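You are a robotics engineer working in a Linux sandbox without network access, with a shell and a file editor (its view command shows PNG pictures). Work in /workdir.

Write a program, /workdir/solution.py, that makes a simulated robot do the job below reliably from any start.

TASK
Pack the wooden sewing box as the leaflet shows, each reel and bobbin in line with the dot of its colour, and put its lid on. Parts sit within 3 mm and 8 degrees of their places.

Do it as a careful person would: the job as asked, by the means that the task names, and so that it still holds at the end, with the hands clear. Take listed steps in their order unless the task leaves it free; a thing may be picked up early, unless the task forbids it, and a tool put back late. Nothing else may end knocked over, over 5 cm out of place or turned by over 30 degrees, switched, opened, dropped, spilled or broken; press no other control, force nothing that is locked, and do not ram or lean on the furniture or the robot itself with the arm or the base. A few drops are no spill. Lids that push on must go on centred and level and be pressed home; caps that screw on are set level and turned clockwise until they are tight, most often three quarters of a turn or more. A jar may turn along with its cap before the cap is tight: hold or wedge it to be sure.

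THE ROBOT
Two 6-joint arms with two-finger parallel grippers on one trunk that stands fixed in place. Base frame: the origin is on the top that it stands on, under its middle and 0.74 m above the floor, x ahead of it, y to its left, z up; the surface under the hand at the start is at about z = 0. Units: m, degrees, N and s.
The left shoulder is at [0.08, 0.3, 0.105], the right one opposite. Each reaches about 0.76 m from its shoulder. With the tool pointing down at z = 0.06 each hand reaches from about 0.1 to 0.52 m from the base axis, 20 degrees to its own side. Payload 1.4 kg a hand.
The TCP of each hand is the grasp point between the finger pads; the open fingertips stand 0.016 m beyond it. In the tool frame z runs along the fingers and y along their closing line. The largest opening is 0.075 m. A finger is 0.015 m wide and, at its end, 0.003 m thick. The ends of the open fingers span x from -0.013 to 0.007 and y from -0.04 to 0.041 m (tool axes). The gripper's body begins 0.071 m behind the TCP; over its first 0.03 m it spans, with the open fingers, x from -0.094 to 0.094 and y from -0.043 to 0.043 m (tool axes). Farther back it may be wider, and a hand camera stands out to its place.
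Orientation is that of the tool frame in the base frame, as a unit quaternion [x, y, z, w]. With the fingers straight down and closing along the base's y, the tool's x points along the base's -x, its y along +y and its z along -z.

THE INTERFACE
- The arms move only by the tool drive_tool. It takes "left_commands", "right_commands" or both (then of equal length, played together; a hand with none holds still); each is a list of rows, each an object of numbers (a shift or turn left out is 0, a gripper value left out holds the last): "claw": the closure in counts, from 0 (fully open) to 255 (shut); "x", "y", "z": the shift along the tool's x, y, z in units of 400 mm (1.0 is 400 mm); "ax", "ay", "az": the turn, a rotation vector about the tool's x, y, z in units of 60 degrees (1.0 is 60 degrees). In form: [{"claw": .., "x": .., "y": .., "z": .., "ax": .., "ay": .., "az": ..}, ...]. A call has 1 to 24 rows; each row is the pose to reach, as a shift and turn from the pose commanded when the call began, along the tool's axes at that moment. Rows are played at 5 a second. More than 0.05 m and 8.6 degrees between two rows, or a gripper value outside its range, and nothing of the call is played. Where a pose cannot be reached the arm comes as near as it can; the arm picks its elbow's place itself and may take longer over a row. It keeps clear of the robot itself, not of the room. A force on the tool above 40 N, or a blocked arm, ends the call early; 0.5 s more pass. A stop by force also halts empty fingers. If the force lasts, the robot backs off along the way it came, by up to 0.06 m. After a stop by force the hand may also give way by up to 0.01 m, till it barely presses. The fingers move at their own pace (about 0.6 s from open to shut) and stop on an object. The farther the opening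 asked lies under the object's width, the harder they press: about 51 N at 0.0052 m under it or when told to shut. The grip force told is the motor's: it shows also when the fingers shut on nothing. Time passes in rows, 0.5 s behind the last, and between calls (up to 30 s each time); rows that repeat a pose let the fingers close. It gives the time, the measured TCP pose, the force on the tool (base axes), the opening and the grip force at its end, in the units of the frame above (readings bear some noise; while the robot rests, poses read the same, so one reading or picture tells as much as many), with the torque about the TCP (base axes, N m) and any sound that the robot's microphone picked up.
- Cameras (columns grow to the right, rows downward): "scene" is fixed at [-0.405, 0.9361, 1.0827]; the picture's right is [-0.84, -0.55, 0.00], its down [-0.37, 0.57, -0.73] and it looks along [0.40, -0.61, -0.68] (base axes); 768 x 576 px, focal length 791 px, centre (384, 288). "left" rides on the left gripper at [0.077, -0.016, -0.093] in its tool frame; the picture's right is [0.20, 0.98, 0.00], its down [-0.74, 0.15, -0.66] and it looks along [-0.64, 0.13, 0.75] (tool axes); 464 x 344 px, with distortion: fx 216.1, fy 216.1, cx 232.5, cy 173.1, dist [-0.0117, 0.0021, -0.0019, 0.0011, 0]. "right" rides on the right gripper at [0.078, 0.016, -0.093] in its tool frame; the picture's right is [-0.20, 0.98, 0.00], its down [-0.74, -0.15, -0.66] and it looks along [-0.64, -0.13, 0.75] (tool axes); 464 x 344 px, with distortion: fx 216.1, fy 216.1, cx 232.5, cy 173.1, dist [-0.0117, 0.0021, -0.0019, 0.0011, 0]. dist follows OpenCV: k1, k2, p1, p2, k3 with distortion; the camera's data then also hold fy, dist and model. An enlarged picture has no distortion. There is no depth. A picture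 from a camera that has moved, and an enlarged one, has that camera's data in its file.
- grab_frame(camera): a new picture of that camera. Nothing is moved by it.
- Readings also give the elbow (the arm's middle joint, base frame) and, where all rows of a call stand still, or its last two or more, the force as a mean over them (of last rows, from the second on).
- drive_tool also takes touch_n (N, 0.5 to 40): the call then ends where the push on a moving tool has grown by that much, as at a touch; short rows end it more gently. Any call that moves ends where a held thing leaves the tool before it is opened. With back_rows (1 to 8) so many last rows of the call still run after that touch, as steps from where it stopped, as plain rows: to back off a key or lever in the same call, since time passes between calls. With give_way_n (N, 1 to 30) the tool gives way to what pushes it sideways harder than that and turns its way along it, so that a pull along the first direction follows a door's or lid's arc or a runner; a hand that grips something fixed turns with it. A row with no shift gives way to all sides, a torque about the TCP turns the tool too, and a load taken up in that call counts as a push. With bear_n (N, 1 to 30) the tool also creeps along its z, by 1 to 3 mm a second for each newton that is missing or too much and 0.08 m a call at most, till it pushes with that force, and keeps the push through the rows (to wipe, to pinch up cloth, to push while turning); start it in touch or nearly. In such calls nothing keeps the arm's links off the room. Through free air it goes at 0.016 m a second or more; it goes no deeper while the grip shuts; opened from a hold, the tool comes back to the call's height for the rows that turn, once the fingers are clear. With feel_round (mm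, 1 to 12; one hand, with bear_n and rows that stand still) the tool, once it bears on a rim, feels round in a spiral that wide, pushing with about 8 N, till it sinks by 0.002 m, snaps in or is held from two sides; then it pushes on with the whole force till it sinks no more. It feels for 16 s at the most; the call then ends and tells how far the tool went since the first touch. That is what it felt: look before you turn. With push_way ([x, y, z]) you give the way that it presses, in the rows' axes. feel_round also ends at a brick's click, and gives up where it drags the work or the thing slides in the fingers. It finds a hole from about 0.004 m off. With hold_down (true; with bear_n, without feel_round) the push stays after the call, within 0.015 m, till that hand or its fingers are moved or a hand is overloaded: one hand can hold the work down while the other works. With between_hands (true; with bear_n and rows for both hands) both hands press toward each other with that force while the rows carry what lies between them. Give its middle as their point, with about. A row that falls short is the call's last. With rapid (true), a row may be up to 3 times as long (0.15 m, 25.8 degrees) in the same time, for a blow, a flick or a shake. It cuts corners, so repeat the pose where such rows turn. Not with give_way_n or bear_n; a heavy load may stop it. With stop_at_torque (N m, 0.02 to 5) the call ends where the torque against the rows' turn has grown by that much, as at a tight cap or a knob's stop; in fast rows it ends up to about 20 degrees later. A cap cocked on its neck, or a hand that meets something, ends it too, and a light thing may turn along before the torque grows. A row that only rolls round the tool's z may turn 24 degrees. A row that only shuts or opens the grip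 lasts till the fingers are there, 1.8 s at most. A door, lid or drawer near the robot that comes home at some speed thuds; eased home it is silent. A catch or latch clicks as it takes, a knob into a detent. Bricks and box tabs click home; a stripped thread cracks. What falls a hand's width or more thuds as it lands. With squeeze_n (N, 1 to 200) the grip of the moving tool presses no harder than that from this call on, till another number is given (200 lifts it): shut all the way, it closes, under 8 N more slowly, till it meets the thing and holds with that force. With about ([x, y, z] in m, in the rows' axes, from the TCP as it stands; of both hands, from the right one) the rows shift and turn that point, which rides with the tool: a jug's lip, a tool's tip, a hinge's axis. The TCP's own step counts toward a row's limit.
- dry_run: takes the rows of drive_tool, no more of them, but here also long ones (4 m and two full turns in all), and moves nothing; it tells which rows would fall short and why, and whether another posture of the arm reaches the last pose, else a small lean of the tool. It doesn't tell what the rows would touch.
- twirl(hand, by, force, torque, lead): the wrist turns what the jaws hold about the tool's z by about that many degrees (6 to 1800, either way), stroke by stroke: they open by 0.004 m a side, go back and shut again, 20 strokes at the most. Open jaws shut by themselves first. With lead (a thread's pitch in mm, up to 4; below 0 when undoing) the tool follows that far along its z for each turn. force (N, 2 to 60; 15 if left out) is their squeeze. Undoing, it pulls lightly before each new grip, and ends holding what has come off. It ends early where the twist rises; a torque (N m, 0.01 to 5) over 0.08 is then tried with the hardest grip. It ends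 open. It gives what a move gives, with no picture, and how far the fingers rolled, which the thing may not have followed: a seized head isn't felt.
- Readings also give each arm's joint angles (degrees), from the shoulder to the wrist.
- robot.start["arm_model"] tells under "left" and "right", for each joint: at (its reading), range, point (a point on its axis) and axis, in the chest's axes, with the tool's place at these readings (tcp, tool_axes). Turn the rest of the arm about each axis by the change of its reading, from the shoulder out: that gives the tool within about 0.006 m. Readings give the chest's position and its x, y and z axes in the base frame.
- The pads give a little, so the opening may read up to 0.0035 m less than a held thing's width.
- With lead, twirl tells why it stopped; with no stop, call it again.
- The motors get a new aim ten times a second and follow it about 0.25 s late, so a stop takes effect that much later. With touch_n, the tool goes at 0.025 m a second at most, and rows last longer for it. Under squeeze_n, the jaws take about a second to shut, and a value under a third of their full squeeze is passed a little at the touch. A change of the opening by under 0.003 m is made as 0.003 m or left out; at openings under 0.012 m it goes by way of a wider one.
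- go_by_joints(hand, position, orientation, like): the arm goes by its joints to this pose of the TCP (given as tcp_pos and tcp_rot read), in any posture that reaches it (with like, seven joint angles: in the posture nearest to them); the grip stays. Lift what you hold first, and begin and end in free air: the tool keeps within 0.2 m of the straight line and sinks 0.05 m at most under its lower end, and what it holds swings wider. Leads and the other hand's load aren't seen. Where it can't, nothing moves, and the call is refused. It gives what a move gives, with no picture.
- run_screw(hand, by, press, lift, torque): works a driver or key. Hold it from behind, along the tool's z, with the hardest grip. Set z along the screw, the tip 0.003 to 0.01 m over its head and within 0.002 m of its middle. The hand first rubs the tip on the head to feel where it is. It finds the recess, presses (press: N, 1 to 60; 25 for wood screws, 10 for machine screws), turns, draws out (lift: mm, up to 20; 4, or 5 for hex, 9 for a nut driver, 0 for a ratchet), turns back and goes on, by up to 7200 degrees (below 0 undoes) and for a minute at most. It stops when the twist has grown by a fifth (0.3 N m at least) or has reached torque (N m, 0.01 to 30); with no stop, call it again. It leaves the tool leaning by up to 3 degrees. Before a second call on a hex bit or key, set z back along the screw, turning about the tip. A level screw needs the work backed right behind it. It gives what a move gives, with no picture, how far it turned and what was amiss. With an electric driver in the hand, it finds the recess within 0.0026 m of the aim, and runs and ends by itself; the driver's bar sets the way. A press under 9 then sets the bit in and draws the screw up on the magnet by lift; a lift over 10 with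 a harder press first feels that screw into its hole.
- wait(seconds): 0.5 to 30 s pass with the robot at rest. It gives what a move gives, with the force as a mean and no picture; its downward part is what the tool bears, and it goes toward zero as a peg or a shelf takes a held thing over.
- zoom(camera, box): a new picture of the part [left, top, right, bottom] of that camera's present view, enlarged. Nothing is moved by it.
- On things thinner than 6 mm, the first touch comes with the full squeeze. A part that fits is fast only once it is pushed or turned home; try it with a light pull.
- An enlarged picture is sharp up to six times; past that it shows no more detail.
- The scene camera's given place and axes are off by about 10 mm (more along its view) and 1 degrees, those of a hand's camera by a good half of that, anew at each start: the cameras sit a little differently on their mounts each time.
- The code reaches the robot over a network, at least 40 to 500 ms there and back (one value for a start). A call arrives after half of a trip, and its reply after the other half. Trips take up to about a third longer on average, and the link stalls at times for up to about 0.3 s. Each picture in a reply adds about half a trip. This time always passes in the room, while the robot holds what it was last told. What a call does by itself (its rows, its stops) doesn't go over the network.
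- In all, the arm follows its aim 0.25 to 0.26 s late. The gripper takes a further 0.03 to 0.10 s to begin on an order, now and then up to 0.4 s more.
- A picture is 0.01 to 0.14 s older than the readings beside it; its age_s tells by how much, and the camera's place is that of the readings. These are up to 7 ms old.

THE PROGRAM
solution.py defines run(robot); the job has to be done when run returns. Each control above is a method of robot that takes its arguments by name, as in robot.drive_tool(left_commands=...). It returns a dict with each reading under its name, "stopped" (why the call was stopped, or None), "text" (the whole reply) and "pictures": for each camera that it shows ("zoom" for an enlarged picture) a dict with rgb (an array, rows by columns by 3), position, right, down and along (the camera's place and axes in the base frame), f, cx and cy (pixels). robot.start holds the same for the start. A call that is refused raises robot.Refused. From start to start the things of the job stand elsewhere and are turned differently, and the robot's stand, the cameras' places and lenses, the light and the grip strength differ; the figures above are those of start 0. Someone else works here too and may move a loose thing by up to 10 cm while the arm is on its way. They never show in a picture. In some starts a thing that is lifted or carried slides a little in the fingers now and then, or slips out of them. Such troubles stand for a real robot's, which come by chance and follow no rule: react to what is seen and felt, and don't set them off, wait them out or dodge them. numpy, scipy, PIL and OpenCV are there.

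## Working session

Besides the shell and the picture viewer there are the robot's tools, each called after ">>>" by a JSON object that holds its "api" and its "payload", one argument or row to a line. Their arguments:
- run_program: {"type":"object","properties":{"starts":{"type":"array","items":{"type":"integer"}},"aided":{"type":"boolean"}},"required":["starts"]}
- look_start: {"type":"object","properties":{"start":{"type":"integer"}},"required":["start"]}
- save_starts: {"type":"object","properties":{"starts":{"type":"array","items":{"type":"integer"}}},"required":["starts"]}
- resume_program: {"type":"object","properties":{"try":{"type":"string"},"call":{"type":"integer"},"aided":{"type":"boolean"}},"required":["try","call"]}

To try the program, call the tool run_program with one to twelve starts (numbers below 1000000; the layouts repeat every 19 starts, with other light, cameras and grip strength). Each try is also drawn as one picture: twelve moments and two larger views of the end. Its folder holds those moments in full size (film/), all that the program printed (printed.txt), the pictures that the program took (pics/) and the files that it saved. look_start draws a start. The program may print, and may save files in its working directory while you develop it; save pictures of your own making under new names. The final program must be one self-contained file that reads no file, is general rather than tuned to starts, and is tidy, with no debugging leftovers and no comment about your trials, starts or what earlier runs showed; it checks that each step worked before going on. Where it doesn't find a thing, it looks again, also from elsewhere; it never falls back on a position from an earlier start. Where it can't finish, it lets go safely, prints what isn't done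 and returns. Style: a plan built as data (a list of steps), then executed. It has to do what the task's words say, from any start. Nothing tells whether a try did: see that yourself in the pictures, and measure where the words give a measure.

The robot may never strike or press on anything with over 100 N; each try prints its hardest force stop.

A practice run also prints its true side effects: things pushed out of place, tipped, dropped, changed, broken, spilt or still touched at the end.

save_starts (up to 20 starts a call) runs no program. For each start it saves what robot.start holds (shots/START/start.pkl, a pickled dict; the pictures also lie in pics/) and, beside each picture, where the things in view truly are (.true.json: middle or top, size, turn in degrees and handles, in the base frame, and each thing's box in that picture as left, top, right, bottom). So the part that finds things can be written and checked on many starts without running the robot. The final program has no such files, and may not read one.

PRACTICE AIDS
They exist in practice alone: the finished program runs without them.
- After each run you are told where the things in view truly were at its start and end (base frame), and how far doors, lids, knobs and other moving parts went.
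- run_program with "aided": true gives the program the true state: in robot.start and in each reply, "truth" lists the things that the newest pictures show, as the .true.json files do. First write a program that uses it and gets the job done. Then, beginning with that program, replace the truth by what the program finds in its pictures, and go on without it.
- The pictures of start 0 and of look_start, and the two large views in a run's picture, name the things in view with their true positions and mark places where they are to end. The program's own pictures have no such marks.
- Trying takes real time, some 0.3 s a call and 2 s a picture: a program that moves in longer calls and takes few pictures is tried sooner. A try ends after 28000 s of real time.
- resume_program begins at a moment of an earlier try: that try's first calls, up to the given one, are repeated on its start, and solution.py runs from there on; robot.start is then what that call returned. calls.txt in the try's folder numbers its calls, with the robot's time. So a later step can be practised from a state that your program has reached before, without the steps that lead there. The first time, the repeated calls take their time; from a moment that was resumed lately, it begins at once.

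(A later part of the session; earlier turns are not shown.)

View /workdir/v/a.png

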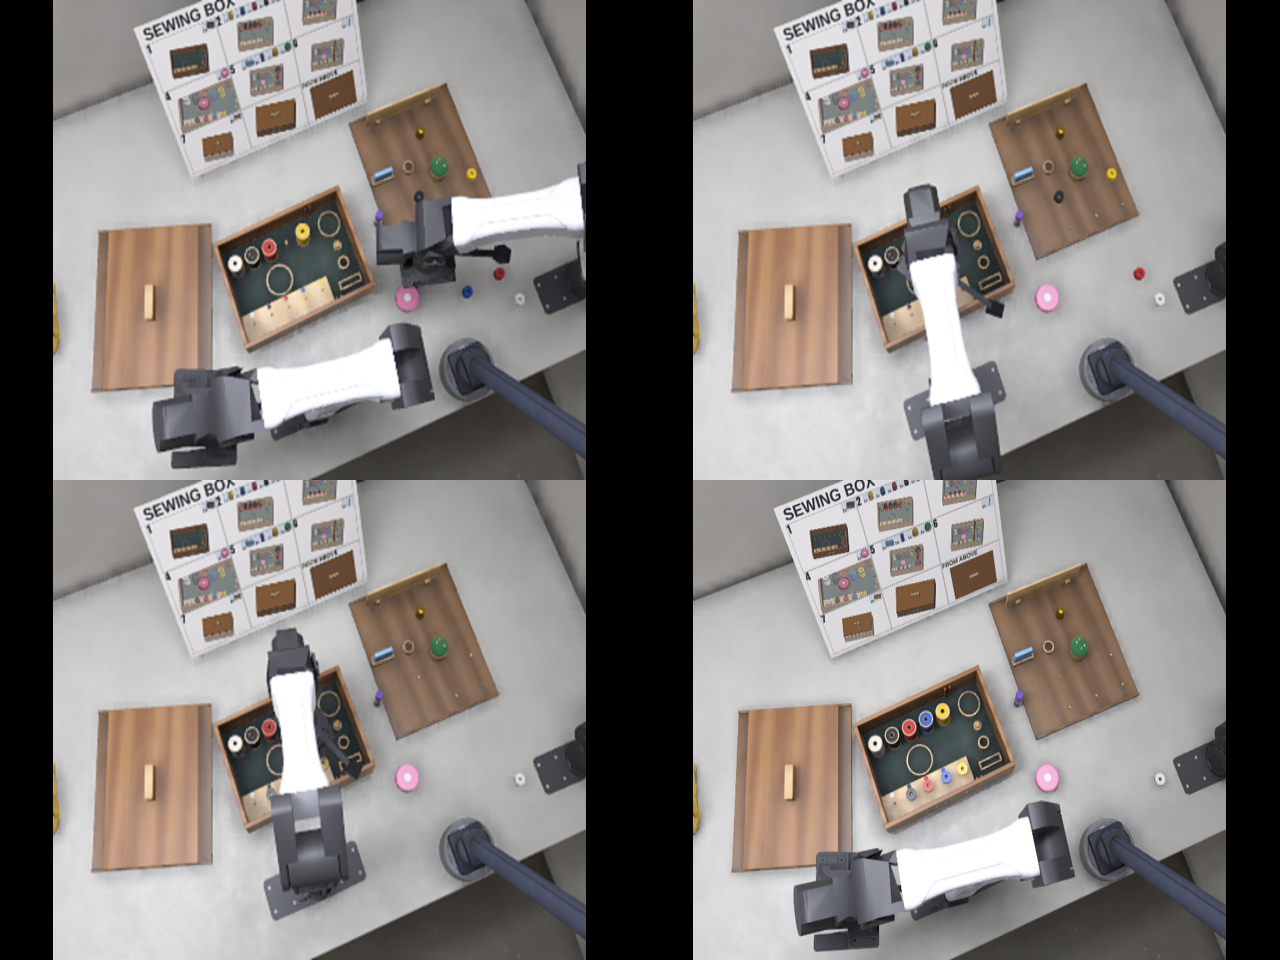

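```bash
cd /workdir && wc -l mod/*.py && cat mod/search.py
```

```text
   178 mod/arm.py
    92 mod/belief.py
    57 mod/dev.py
   139 mod/geometry.py
   160 mod/job.py
   301 mod/planner.py
   269 mod/search.py
   233 mod/shapes.py
   374 mod/skills.py
   316 mod/vision.py
   227 mod/world.py
  2346 total
from world import *

# ---------------------------------------------------------------- finding things

SURE, LIKELY = 0.66, 0.55
LEVEL, ASKEW = spread((0, 0, 0.5), (0.5, 0.5, 0)), spread((2, 2, 2), (10, 10, 10))
HOLDERS = {DIVIDER: shift(0.122, 0, 0.006) @ turn(Z, 90 * DEG), CHALK: shift(0.01, 0.093, 0.006) @ turn(Z, 90 * DEG)}
TOPS = {BOARD: 6 * MM, LID: 12 * MM}
PARTS_AREA = (0.01, 0.57), (-0.38, 0.13)


def upright(x, y, z, T):
    """A level pose with the heading of T."""
    return shift(x, y, z) @ turn(Z, np.arctan2(T[Y, X], T[X, X]))


class Finder(World):
    """Finds the box, the board, the leaflet and the parts, wherever they are."""

    def best_rectangle(self, view, shape, base, area, *but):
        """The pose of a box, board or lid that stands at some height in an area, and the share of its edges that the view shows."""
        others, found = self.scenery(view, *but), [(None, 0.0)]
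        taken = [self.belief.place(name)[:3, 3] for name in self.landmarks if name not in but and base < 0.03]
        for T in shift(z=base) @ np.array(rectangles(view, shape.hi[:2], base + TOPS.get(shape, RIM * MM), area, 9)):
            if any(length(T[:3, 3] - middle) < 0.16 for middle in taken):
                continue
            for twin in (T, T @ turn(Z, np.pi))[:1 + (shape is not LID)]:
                for cov in (spread((7, 7, 4), (0.6, 0.6, 2)) + (view.name in SIDE) * spread(7, 2.5), spread(4, 0.7)):
                    fit = Fit(view, [Body(shape, twin)], others, twin[:3, 3], cov)
                    twin = fit.motion @ twin
                    if fit.score < 0.25:
                        break
                score = fit.score * min(fit.count / 150, 1)
                if shape is LID:
                    score = (score + Fit(view, [Body(KNOB, twin)], [Body(PANEL, twin)], twin[:3, 3], spread(1, 0.3)).score) / 2
                found.append((twin, score))
            if max(score for _, score in found) > 0.64:
                break
        return max(found, key=lambda f: f[1])

    def prospects(self, middle, reach, *but):
        """Views of the place round a point: from the scene camera, and then from the hands."""
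        yield self.overview(around(middle, reach), *but)
        for side in (0, 0.9, -0.9):
            yield from self.glimpse(np.r_[middle[:2], 0.02], side, 0.22, *but)

    def find_rectangle(self, shape, base, middle, *but):
        for reach, least in ((0.25, 0.56), (0.33, 0.45)):
            for view in self.prospects(middle, reach, *but):
                T, score = self.best_rectangle(view, shape, base, around(middle, reach), *but)
                dev('  rectangle', view.name, f'{score:.2f}', T is not None and T[:3, 3] / MM)
                if score > least:
                    return T, view
        raise Trouble('the box, its lid or the board is not to be seen')

    def find_landmark(self, name, shape, middle):
        T, view = self.find_rectangle(shape, 0, middle, name)
        self.landmarks[name] = shape
        doubt = np.diag(self.belief.doubt(view, lambda x: T, T[:3, 3])[1])[:2].max()
        self.belief.put(name, upright(*T[:2, 3], 0, T), spread((8, 8, 0), (0, 0, 1.5)) * (1 + doubt / (5 * MM) ** 2))
        self.align(view)
        return view

    def find_lid(self, middle):
        """The lid lies level: on the box, on its board or on the table."""
        lid, covered = self.parts['lid'], self.covered()
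        base = lid.T[Z, 3] if covered else 6 * MM
        T, view = self.find_rectangle(LID, base, middle, lid)
        ray, base = T[:3, 3] - view.eye, self.ground(T[:3, 3], lid) if self.surveyed and not covered else base
        lid.T, lid.lost = upright(*view.eye + ray * (base - view.eye[Z]) / ray[Z], T), False

    def find_leaflet(self):
        """The leaflet stands behind the board and the box, leaning back."""
        board = self.belief.place('board')
        view = self.overview(((board[X, 3] + 0.14, board[X, 3] + 0.34), (board[Y, 3] + 0.03, board[Y, 3] + 0.56)))
        guesses = board @ shift(0.165, np.array([0.3, 0.25, 0.35, 0.2, 0.4]), 0.002) @ turn(Y, -58 * DEG)
        fits = [(Fit(view, [Body(LEAFLET, T)], self.scenery(view), T[:3, 3], spread((8, 18, 0.5), (0.1, 1, 2))), T) for T in guesses]
        fit, T = max(fits, key=lambda f: f[0].score)
        self.props['leaflet'] = Body(LEAFLET, fit.motion @ T if fit.score > 0.5 else guesses[0])

    def read_dots(self, view):
        points = apply(self.belief.place('box'), np.array([(x, DOT_ROW, SHELF) for x in COLUMNS]) * MM)
        uv, clear = view.project(points), cast(view.eye, unit(points - view.eye), self.scenery(view))[0] > length(points - view.eye) - 2 * MM
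        colours, expected = sample(view.rgb, uv), RGB[[PAINTS.index(t) for t in THREADS]]
        self.dots += (clear & view.shows(uv))[:, None] * length(colours[:, None] - expected)

    def ground(self, point, part):
        """The height of the table, board, floor, shelf or lid that a part would rest on at a point."""
        tops = [0.0]
        for body in (*self.fixtures(), *(b for b in self.things(part) if b.shape is LID)):
            blocks, p = body.shape.blocks, apply(inv(body.T), point)[:2]
            wide = (np.ptp(blocks[:, :2], axis=2) > 0.04) & (blocks[:, :2, 0] < p) & (p < blocks[:, :2, 1])
            tops += list(blocks[wide.all(1), Z, 1] + body.T[Z, 3])
        return max(tops)

    def resting(self, part, view, seed, pitch, yaw):
        """A part, so turned, that rests where a view sees the point seed."""
        shape, ray = part.kind.shape, seed - view.eye
        R = turn(Z, yaw) @ turn(Y, pitch) @ shift(*-shape.centre)
        for _ in range(2):
            seed = view.eye + ray * (self.ground(seed, part) - apply(R, part.kind.outline)[:, Z].min() - view.eye[Z]) / ray[Z]
        return Body(shape, shift(*seed) @ R)

    def postures(self, part, view, seed):
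        """Likely poses of a part at a seed, each with the freedom that goes with it: standing, lying or leaning."""
        kind, others = part.kind, self.scenery(view, part)
        for pitches, yaws, freedom in (((0,), range(0, 1 if kind.round else 180, 20), LEVEL),
                                       ((90,), range(0, 180 if len(kind.flips) > 1 else 360, 36), LEVEL), ((20, 45), range(0, 360, 72), ASKEW)):
            cov = freedom + spread((4, 4, 0), (0, 0, 15))
            patches = [Patch(view, self.resting(part, view, seed, p * DEG, yaw * DEG), others, kind.colour) for p in pitches for yaw in yaws]
            T, match = max((patch.search(cov, 3) for patch in patches if patch.seen > 0.15), key=lambda t: t[1], default=(None, 0))
            if match > 0.25:
                sighting = Sighting(view, Body(kind.shape, T), others, kind.colour, cov * 0.5)
                if sighting.quality > 0.42:
                    yield sighting.T, freedom

    def confirm(self, part, T, freedom, views):
        """A part's pose as all views that show it there have it, and how well they agree with it."""
        shape, cov, votes = part.kind.shape, freedom + spread((3, 3, 0), (0, 0, 4)), []
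        for view in views:
            body, others = Body(shape, T), self.scenery(view, part)
            if view.shows(view.project(body.corners)).any() and Patch(view, body, others, part.kind.colour).seen > 0.3:
                sighting = Sighting(view, body, others, part.kind.colour, cov)
                votes.append(((sighting.match + sighting.score) / 2, sighting.seen * min(view.pixels_per_metre(body.centre) * MM, 1.5)))
                if votes[-1][0] > LIKELY:
                    T, cov = sighting.T, sighting.cov + spread((1.5, 1.5, 0), (0, 0, 1)) + 0.1 * freedom
                elif len(votes) > 1 and max(votes)[0] < LIKELY:
                    break
        quality, weight = np.array([(0.3, 0.2), *votes]).T
        doubt = buried(apply(T, part.kind.outline), [*self.fixtures(), *self.things(part)]) + 0.05 * (freedom is ASKEW)
        return T, quality @ weight / weight.sum() - doubt

    def candidates(self, part, views, area):
        shape, wooden = part.kind.shape, [self.landmark(name) for name in self.landmarks]
        if shape in HOLDERS:
            yield self.belief.place('board') @ HOLDERS[shape], LEVEL
        for view in views:
            known = [*self.things(part), self.props['leaflet'], STAND, POSTS, *(fingers(view.tool, view.opening) if view.name in SIDE else [])]
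            for seed in blobs(view, part.kind.colour, min(shape.hi[X], 0.02), shape.centre[Z] + 5 * MM, area, known, wooden, 3):
                yield from self.postures(part, view, seed)

    def find(self, part, views, area, least, witnesses=()):
        """Looks for a part in some views; others may bear out what they show."""
        best = None, least
        for T, freedom in self.candidates(part, views, area):
            best = max(best, self.confirm(part, T, freedom, [*views, *witnesses]), key=lambda b: b[1])
            if best[1] > SURE:
                break
        if best[0] is not None:
            part.T, part.lost = best[0], False
            part.quality = best[1]  # dev
        return best[0] is not None

    def glance(self, hand, point, side=0.0, distance=0.18, *but):
        """A view of a point from a hand's camera, if that hand gets there."""
        if (self.held and hand == self.holder) or not self.visit(hand, point, side, distance):
            return []
        view = self.picture(hand)
        self.align(view, *but)
        return [view]

    def glimpse(self, point, side=0.0, distance=0.16, *but):
        """A view of a point from the hand that is nearer to it, or else from the other."""
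        first, second = sorted(SIDE, key=lambda hand: length(self.arms[hand].tool[:3, 3] - point) + length(SHOULDER[hand] - point))
        return self.glance(first, point, side, distance, *but) or self.glance(second, point, side, distance, *but)

    def looks(self, point):
        """Views of the place round a point and then of the whole table, each with the area to search in it."""
        if point is not None:
            yield [self.overview(around(point, 0.14))], around(point, 0.14)
            for side in (0, 0.9, -0.9):
                yield self.glimpse(point * (1, 1, 0), side, 0.2), around(point, 0.16)
        for x, y in itertools.product((0.13, 0.43), (-0.25, 0.05, 0.35)):
            yield [self.overview(around((x, y), 0.17))], around((x, y), 0.17)
        for y, x in itertools.product((-0.15, 0, -0.3, 0.15, 0.35), (0.45, 0.3, 0.13)):
            yield self.glimpse(np.array([x, y, 0]), 0, 0.2), around((x, y), 0.14)

    def hunt(self, part):
        """Looks for a part that was not seen or is no longer where it was, till a second, closer look bears it out."""
        last, seen = part.T, []
        if part.kind.shape is LID:
            self.find_lid(last[:3, 3])
        for views, area in self.looks(None if last is None else part.body.centre) if part.lost else ():
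            if self.find(part, views, area, LIKELY - 0.07, seen[-3:]):
                closer = self.glimpse(part.body.centre, 0.5, 0.13)
                closer += [self.picture(view.name, part.body.centre + grid(around((0, 0), 0.04), 2, 0), 3) for view in closer]
                dev('  hunt', part.name, part.body.centre / MM, f'{part.quality:.2f}', len(seen))
                if self.find(part, closer[::-1] + views, around(part.body.centre, 0.025), LIKELY - 0.03):
                    break
                part.T, part.lost = last, True
            seen += views
        if part.lost:
            raise Trouble(f'the {part.name} is not to be seen')
        dev('  found', part.name, part.body.centre / MM, part.T[Z, :3])
        part.vouched = last is not None and length(part.body.centre - apply(last, part.kind.shape.centre)) < 6 * MM

    def review(self, view, part):
        """Follows up the loose neighbours of a part that a view does not show where they were."""
        for other in self.neighbours(part, 0.16):
            patch = Patch(view, other.body, self.scenery(view, other), other.kind.colour)
            if patch.seen > 0.6 and (match := patch.search(spread((2.5, 2.5, 1), 2), 2)[1]) < 0.3:
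                before = other.body.centre  # dev
                self.find(other, [view], around(other.body.centre, 0.13), LIKELY + 0.05)
                dev('  review', other.name, f'{match:.2f}', (other.body.centre - before) / MM)

    def neighbours(self, part, reach):
        """The loose parts near a part, the nearest first."""
        loose = [other for other in self.parts.values() if other.T is not None and not other.packed and other.kind.shape is not LID]
        apart = {other: length(apply(other.T, other.kind.outline) - part.body.centre).min() for other in loose if other is not part}
        return sorted((other for other in apart if apart[other] < reach), key=apart.get)

    def refind_box(self):
        """Finds the box again, if it is no longer where it was."""
        middle = self.belief.place('box')[:3, 3]
        self.belief.loosen('box', spread((1, 1, 0), (0, 0, 0.3)))
        self.unblock(grid(around(middle, 0.14)))
        score = self.align(self.picture('scene', grid(around(middle, 0.17)))).get('box', 0)
        dev('  landmark', f'{score:.2f}')
        if score < 0.6:
            with contextlib.suppress(Trouble):
                self.find_landmark('box', self.landmarks['box'], middle)
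                dev('  REFOUND', (self.belief.place('box')[:3, 3] - middle) / MM)

    # ------------------------------------------------------------ the first look round

    def wake(self):
        """Lifts the hands out of the way, and finds how the cameras sit."""
        for arm in self.arms.values():
            if arm.tool[Z, 3] < 0.16:
                arm.follow([arm.q - np.array([0, 20, 0, 0, 0, 0]) * DEG])
        self.park(*SIDE)
        for hand in SIDE:
            if not any(self.calibrate_hand(hand) for _ in range(2)):
                raise Trouble(f'the {hand} camera does not show its fingers')
        if not self.calibrate_scene():
            self.unblock(apply(STAND.T, STAND.shape.points[::10]))
            self.calibrate_scene()

    def find_box(self):
        """Finds the box, its lid, the board and the leaflet, and reads the dots."""
        views = [self.find_landmark('box', box_shape(), BOX_SIDE)]
        self.find_landmark('board', BOARD, BOARD_SIDE)
        self.wall = min(self.wall, self.belief.place('board')[Y, 3] - 0.3)
        self.find_leaflet()
        for side in (0, -0.8):
            views += self.glance('left', self.belief.place('box')[:3, 3], side)
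        self.find_lid(LID_SIDE)
        self.props['lid board'] = Body(LID_BOARD, shift(z=-6 * MM) @ self.parts['lid'].T)
        for view in views:
            self.read_dots(view)
        if (self.dots.argmin(1) != linear_sum_assignment(self.dots)[1]).sum() > 1:
            raise Trouble('the dots are hard to tell apart')
        self.landmarks['box'] = box_shape(self.threads())
        dev('dots', self.threads(), self.dots.argmin(1))

    def find_parts(self):
        """Finds the parts; one that stays hidden is searched for when its turn comes."""
        views = [self.overview(area) for area in PART_AREAS]
        for hand, x, y, side in (('left', 0, 0.08, 0), ('right', -0.1, 0, 0), ('right', 0.05, 0, 0.6), ('right', 0.03, -0.08, -0.4)):
            views += self.glance(hand, self.belief.place('board')[:3, 3] + (x, y, 0), side)
        for least, part in itertools.product((LIKELY + 0.05, LIKELY - 0.05), self.parts.values()):
            if part.T is None:
                part.lost = not self.find(part, views, PARTS_AREA, least)
        for part in self.parts.values():
            if part.lost:
                dev('unseen', part.name)
                with contextlib.suppress(Trouble):
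                    self.hunt(part)
        self.surveyed = True
```

```bash
cd /workdir && cat mod/job.py && cat mod/arm.py
```

```text
from skills import *

# ---------------------------------------------------------------- the job

TRIES = 12


class Job(Packer):
    """Carries out the steps of the plan. due holds the parts that belong in the box by now, step by step."""

    def __init__(self, robot):
        super().__init__(robot)
        self.due = []

    def effort(self, part):
        return 30 if part.lost else min(self.router(part, self.goal(part)).take(part.T).cost, 60)

    def pack(self, *names):
        """Packs some parts, the handiest first, after any earlier one that has come off its seat."""
        if names and (parts := [self.parts[name] for name in names]) not in self.due:
            self.due.append(parts)
        while loose := next(filter(None, ([part for part in step if not part.packed] for step in self.due)), None):
            if self.held:
                part = self.held
            else:
                part = loose[0] if len(loose) == 1 else min(loose, key=lambda p: self.effort(p) + 10 * max(p.tries - 2, 0))
            part.tries += 1
            dev(part.name, self.robot.n, round(self.robot.t), clock())
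            if part.tries > TRIES:
                raise Hopeless(f'the {part.name} could not be packed')
            if not self.held:
                if part.lost:
                    self.hunt(part)
                try:
                    self.take(part, self.goal(part))
                except NoGrip:
                    self.take(self.blocker(part), None)
            self.put(self.goal(self.held) if self.held in loose else None)
            keep(self, f'state{self.robot.n}')  # dev

    def blocker(self, part):
        """The neighbour without which a part could be gripped; if none can be moved, they are looked for afresh."""
        for other in self.neighbours(part, 0.1):
            if np.isfinite(self.router(part, self.goal(part), other).take(part.T).cost):
                dev('  blocker', other.name)
                if np.isfinite(self.router(other, None).take(other.T).cost):
                    return other
                other.lost = True
                self.hunt(other)
        part.lost = True
        raise Trouble(f'no grip fits the {part.name}')

    def check_box(self):
        """Looks over everything in the box, and packs again what is not on its seat."""
        self.pack()
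        doubtful = [part for step in self.due for part in step]
        for side in (0, 0.9, -0.9):
            for view in self.glimpse(self.belief.place('box')[:3, 3], side, 0.2) if doubtful else ():
                self.things()
                dump(self, view, doubtful[0], doubtful[0].T, 'all')  # dev
                doubtful = [part for part in doubtful if not self.verdict(part, view)[0]]
        for part in doubtful:
            for view in self.glimpse(part.body.centre, 0, 0.13):
                self.inspect(part, view.name)

    def check_lid(self):
        """Makes sure, with the hands away, that the lid is square on the box."""
        self.pack()
        lid = self.parts['lid']
        self.unblock(grid(around(lid.body.centre, 0.14)))
        self.things()
        view = self.close_up('scene', lid.body)
        sighting, _ = self.sight(view, lid, spread((1, 1, 0.3), (0.2, 0.2, 0.4)), spread((12, 12, 2), (1, 1, 4)))
        dev(' lid', (apply(sighting.T, LID.centre) - lid.body.centre) / MM, untwist(sighting.T @ inv(lid.T), lid.body.centre)[3:] / DEG)
        dump(self, view, lid, lid.T, 'shut')  # dev
        if sighting.score > 0.55 and length(apply(sighting.T, LID.corners) - lid.body.corners).max() > 8 * MM:
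            lid.packed, lid.T = False, sighting.T
            raise Trouble('the lid is not square on the box')

    def recover(self):
        """After a mishap: lifts the hand clear, letting go of a load that is stuck or gone, and looks for the box."""
        for arm in self.arms.values():
            arm.sag = np.zeros(6)
        if self.held:
            arm = self.arms[self.holder]
            arm.grip(None)
            if arm.opening > max(self.width - 5 * MM, 2 * MM):
                with contextlib.suppress(Caught):
                    self.withdraw()
            if self.perch or arm.opening < max(self.width - 5 * MM, 2 * MM):
                self.things()
                arm.grip(opening_for(self.width, LET_GO))
                self.held.lost, self.held = True, None
        self.withdraw()
        if self.surveyed and not self.covered():
            self.refind_box()

    def rest(self):
        """Sets down what is still held, and takes the hands clear."""
        if self.held:
            self.put(None)
        self.withdraw()
        self.park(*SIDE)

    def carry_out(self, step):
        """Does a step, recovering from mishaps on the way; tells whether it got done."""
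        for attempt in range(step.attempts):
            try:
                if attempt:
                    self.recover()
                step.action(self, *step.parts)
                return True
            except Trouble as trouble:
                print(f'{step.title}: {trouble}')
                dev('TROUBLE', trouble, self.robot.n)
                if isinstance(trouble, Hopeless):
                    break
        return False


class Hopeless(Trouble):
    """Trying again has not helped."""


@dataclasses.dataclass
class Step:
    title: str
    action: callable
    parts: tuple = ()
    attempts: int = 20


PLAN = [
    Step('get ready', Job.wake, attempts=3),
    Step('find the box', Job.find_box, attempts=3),
    Step('find the parts', Job.find_parts, attempts=3),
    Step('put the reels on their pegs', Job.pack, tuple(f'{thread} reel' for thread in THREADS)),
    Step('put the bobbins on their pins', Job.pack, tuple(f'{thread} bobbin' for thread in THREADS)),
    Step('put the tape measure in its ring', Job.pack, ('tape measure',)),
    Step('put in the pincushion, the thimble and the chalk', Job.pack, ('pincushion', 'thimble', 'chalk')),
    Step('put in the needle tube', Job.pack, ('needle tube',)),
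    Step('slide the divider in', Job.pack, ('divider',)),
    Step('check the packed box', Job.check_box),
    Step('put the lid on', Job.pack, ('lid',)),
    Step('check the lid', Job.check_lid),
]
FINISH = Step('take the hands clear', Job.rest, attempts=3)


def run(robot):
    robot = Counted(robot)  # dev
    job, left = Job(robot), list(PLAN)
    left = resume(job, left)  # dev
    while left and job.carry_out(left[0]):
        left.pop(0)
        if job.surveyed: keep(job, f'state{robot.n}')  # dev
    if not job.carry_out(FINISH):
        left.append(FINISH)
    print('Not done: ' + '; '.join(step.title for step in left) if left else 'The sewing box is packed and its lid is on.')
    dev('END', [step.title for step in left], robot.n, robot.t, clock())
from belief import *
from dev import *  # dev

# ---------------------------------------------------------------- driving an arm

WIDE = 0.075
STIFFNESS = np.array([70, 70, 70, 9, 9, 9])
FRICTION = np.array([0.15, 0.4, 0.33, 0.38, 0.27, 0.18]) * DEG
BACKLASH = np.array([0.45, 0, 0, 0, 0.5, 0.5]) * DEG


class Trouble(Exception):
    """A move or a look did not turn out as planned."""


class NoWay(Trouble):
    """No move was found, and none was made."""


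class NoGrip(Trouble):
    """The fingers have no room round a part, or no way on with it."""


class Caught(Trouble):
    """The hand, or what it holds, is stuck."""


def strides(hand, start, end, pace):
    """Joint angles from start to end, so far apart that each makes one row, easing in and out."""
    fine = np.linspace(start, end, 41)
    T = forward(hand, fine)
    steps = untwist(inv(T[:-1]) @ T[1:], np.zeros(3))
    rows = np.r_[0, np.cumsum(np.maximum(length(steps[:, :3]) / 0.043, length(steps[:, 3:]) / (7.2 * DEG)) / pace + 1e-9)]
    share = np.cumsum(np.r_[0.7, np.ones(int(rows[-1])), 0.3])
    return np.array([np.interp(share / share[-1] * rows[-1], rows, column) for column in fine.T]).T


class Arm:
    """One arm. aim holds the joint angles last commanded; the soft joints trail them by their sag and,
    in the sense in which they last moved, by their friction."""

    def __init__(self, robot, hand, belief):
        self.robot, self.hand, self.belief = robot, hand, belief
        self.note(robot.start)
        self.aim, self.sense, self.sag = self.q, np.zeros(6), np.zeros(6)

    @property
    def q(self):
        return self.belief.q[self.hand]

    @property
    def tool(self):
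        return self.belief.tool(self.hand)

    def note(self, reply):
        self.belief.moved(self.hand, inverse(self.hand, read_pose(reply, self.hand)))
        self.opening = reply[self.hand + '_opening']
        self.force = np.array(reply[self.hand + '_contact_force'])  # dev

    def commands(self, rows, opening=None):
        claw = {} if opening is None else {'claw': float(np.clip(255 * (1 - opening / WIDE), 0, 255))}
        steps = untwist(inv(forward(self.hand, self.aim)) @ forward(self.hand, rows), np.zeros(3))
        for before, after in zip(steps[:, 3:], steps[1:, 3:]):
            after -= 2 * np.pi * unit(after) * (length(after - before) > np.pi)
        steps /= np.repeat([0.4, 60 * DEG], 3)
        return {self.hand + '_commands': [dict(zip(('x', 'y', 'z', 'ax', 'ay', 'az'), step.tolist()), **claw) for step in steps]}

    def allowed(self, waypoints):
        """Whether the robot would follow a way without coming too near to itself."""
        rows = np.vstack([np.linspace(a, b, n + 1)[1:] for a, b, n in zip([self.aim, *waypoints], waypoints, (3, 14, 3, 2))])
        with contextlib.suppress(self.robot.Refused):
            text = self.robot.dry_run(**self.commands(rows))['text']
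            if 'fall short' in text: dev('  DRY', text[:200], self.q / DEG, waypoints[-1] / DEG)  # dev
            return 'fall short' not in text
        return False

    def play(self, rows, opening=None, **options):
        """Commands joint angles, a row for each."""
        if length(untwist(inv(forward(self.hand, self.aim)) @ forward(self.hand, rows[0]), np.zeros(3)) / np.repeat([0.045, 8 * DEG], 3)) > 1.4:
            rows = [*strides(self.hand, self.aim, rows[0], 0.7), *rows[1:]]
        for some in np.array_split(np.array(rows), (len(rows) + 23) // 24):
            try:
                reply = self.robot.drive_tool(**self.commands(some, opening), **options)
            except self.robot.Refused as refusal:
                raise Trouble(f'the {self.hand} arm refused a move: {refusal}') from None
            self.note(reply)
            self.aim = some[-1]
            if len(reply['text'].split('time:')[0]) > 3: dev('  TEXT', reply['text'].split('time:')[0].strip())  # dev
            if reply['stopped']:
                self.aim, self.sense = self.q, np.zeros(6)
                raise Trouble(f'the {self.hand} arm was stopped: {reply["stopped"]}')
            if 'out of reach' in reply['text']:
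                self.stay(reply)
                raise Trouble(f'the {self.hand} arm fell short')

    def stay(self, reply):
        """Makes the pose where a move has ended short the commanded one, and avoids that posture from now on."""
        position, orientation, like = (reply[f'{self.hand}_{name}'] for name in ('tcp_pos', 'tcp_rot', 'joint angles'))
        with contextlib.suppress(self.robot.Refused):
            self.robot.go_by_joints(hand=self.hand, position=position, orientation=orientation, like=like)
        self.aim, self.sense = self.q, np.zeros(6)
        self.belief.shunned[self.hand].append((self.q, 6))

    def lead(self, path):
        """What to command so that the joints follow a path."""
        rows, q = [], self.q
        for goal in path:
            moving = ((goal - q) * self.sense > 0) | (np.abs(goal - q) > np.maximum(BACKLASH / 2, 0.1 * DEG))
            self.sense, q = np.where(moving, np.sign(goal - q), self.sense), np.where(moving, goal, q)
            rows.append(goal + self.sag + FRICTION * self.sense)
        return np.array(rows)

    def sweep(self, path, opening=None):
        """Follows a path through free air."""
        self.play(self.lead(path), opening)

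    def follow(self, waypoints, opening=None):
        """Drives through waypoints in joint angles, slowly on the first and the last leg."""
        legs = zip([self.q, *waypoints], waypoints, (0.5, 1, 0.5))
        self.sweep([q for a, b, pace in legs if np.abs(a - b).max() > 0.01 * DEG for q in strides(self.hand, a, b, pace)], opening)
        if not alike(self.tool, self.belief.tool(self.hand, waypoints[-1]), 20 * MM, 6 * DEG):
            dev('  LAG', (waypoints[-1] - self.q) / DEG, self.force)
            self.ease()
            self.rise(0.02)
            raise Trouble(f'the {self.hand} arm did not get there')

    def line(self, T, step=12 * MM):
        """Joint angles along a line of the tool, about step apart and closer at the end; a long way down is lined up early."""
        d = untwist(T @ inv(self.tool), self.tool[:3, 3])
        haste = np.where((d[Z] < -0.02) & (np.arange(6) != Z), 3, 1)
        share = np.cumsum(np.r_[np.ones(int(max(length((haste * d)[:3]) / step, length((haste * d)[3:]) / (4 * DEG)))), 0.6, 0.25])
        path = self.belief.joints(self.hand, twist(d * np.minimum(np.outer(share / share[-1], haste), 1), self.tool[:3, 3]) @ self.tool)
        if joint_room(path).min() < -1.5 * DEG:
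            raise Trouble(f'the {self.hand} arm cannot reach')
        return path

    def glide(self, T, step=8 * MM):
        """Moves straight on toward T, giving way to whatever it meets; tells how far above T it ends."""
        self.play(self.lead(self.line(T, step)))
        return (self.tool - T)[Z, 3]

    def descend(self, T, step=8 * MM):
        """Comes straight down to T, making up for a small lag; tells how far above T it stays."""
        lag, extra = self.glide(T, step), 0.0
        while 1.2 * MM < lag < 7 * MM and extra < 4 * MM:
            extra += 0.7 * lag
            lag = self.glide(shift(z=-extra) @ T) - extra
        return lag

    def rise(self, height, warily=False):
        """Moves straight up by so much; warily, it first makes sure that the hand is not caught."""
        start = self.tool
        for up in (11 * MM, height) if warily and height > 16 * MM else (height,):
            if self.glide(shift(z=up) @ start, 12 * MM) < -7 * MM:
                self.ease()
                raise Caught(f'the {self.hand} hand does not come free')

    def home_in(self, T, opening=None):
        """Comes down to T with each joint always from the same side, so that its backlash repeats, and learns from where it ends."""
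        path, share = self.line(shift(z=3 * MM) @ T), np.array([1, 0.6, 0.25, 0.08, 0])
        self.sweep(np.vstack([path - BACKLASH, self.belief.joints(self.hand, shift(z=3 * MM * share) @ T) - share[:, None] * BACKLASH]), opening)
        lag = self.belief.joints(self.hand, T) - self.q
        self.sag = np.clip(self.sag + 0.4 * lag / max(np.abs(lag).max() / DEG, 1), -1.2 * DEG, 1.2 * DEG)

    def press(self, T, point, force):
        """Pushes a point that rides with the tool straight down, toward tool pose T, and eases off again."""
        goal = self.lead([self.belief.joints(self.hand, T)])[0]
        lever = untwist(self.belief.tool(self.hand, self.q + 1e-6 * np.eye(6)) @ inv(self.tool), point)[:, Z] / 1e-6
        self.play(np.repeat(strides(self.hand, self.aim, goal - force * lever / STIFFNESS, 0.3), 2, 0))
        dev('  pressed', force, (self.tool - T)[:3, 3] / MM, self.force)
        self.ease()

    def ease(self):
        """Stays where it is, and pushes on nothing."""
        self.play(strides(self.hand, self.aim, self.q + self.sag, 0.6))

    def grip(self, opening, **options):
        self.play([self.aim], opening, **options)
```

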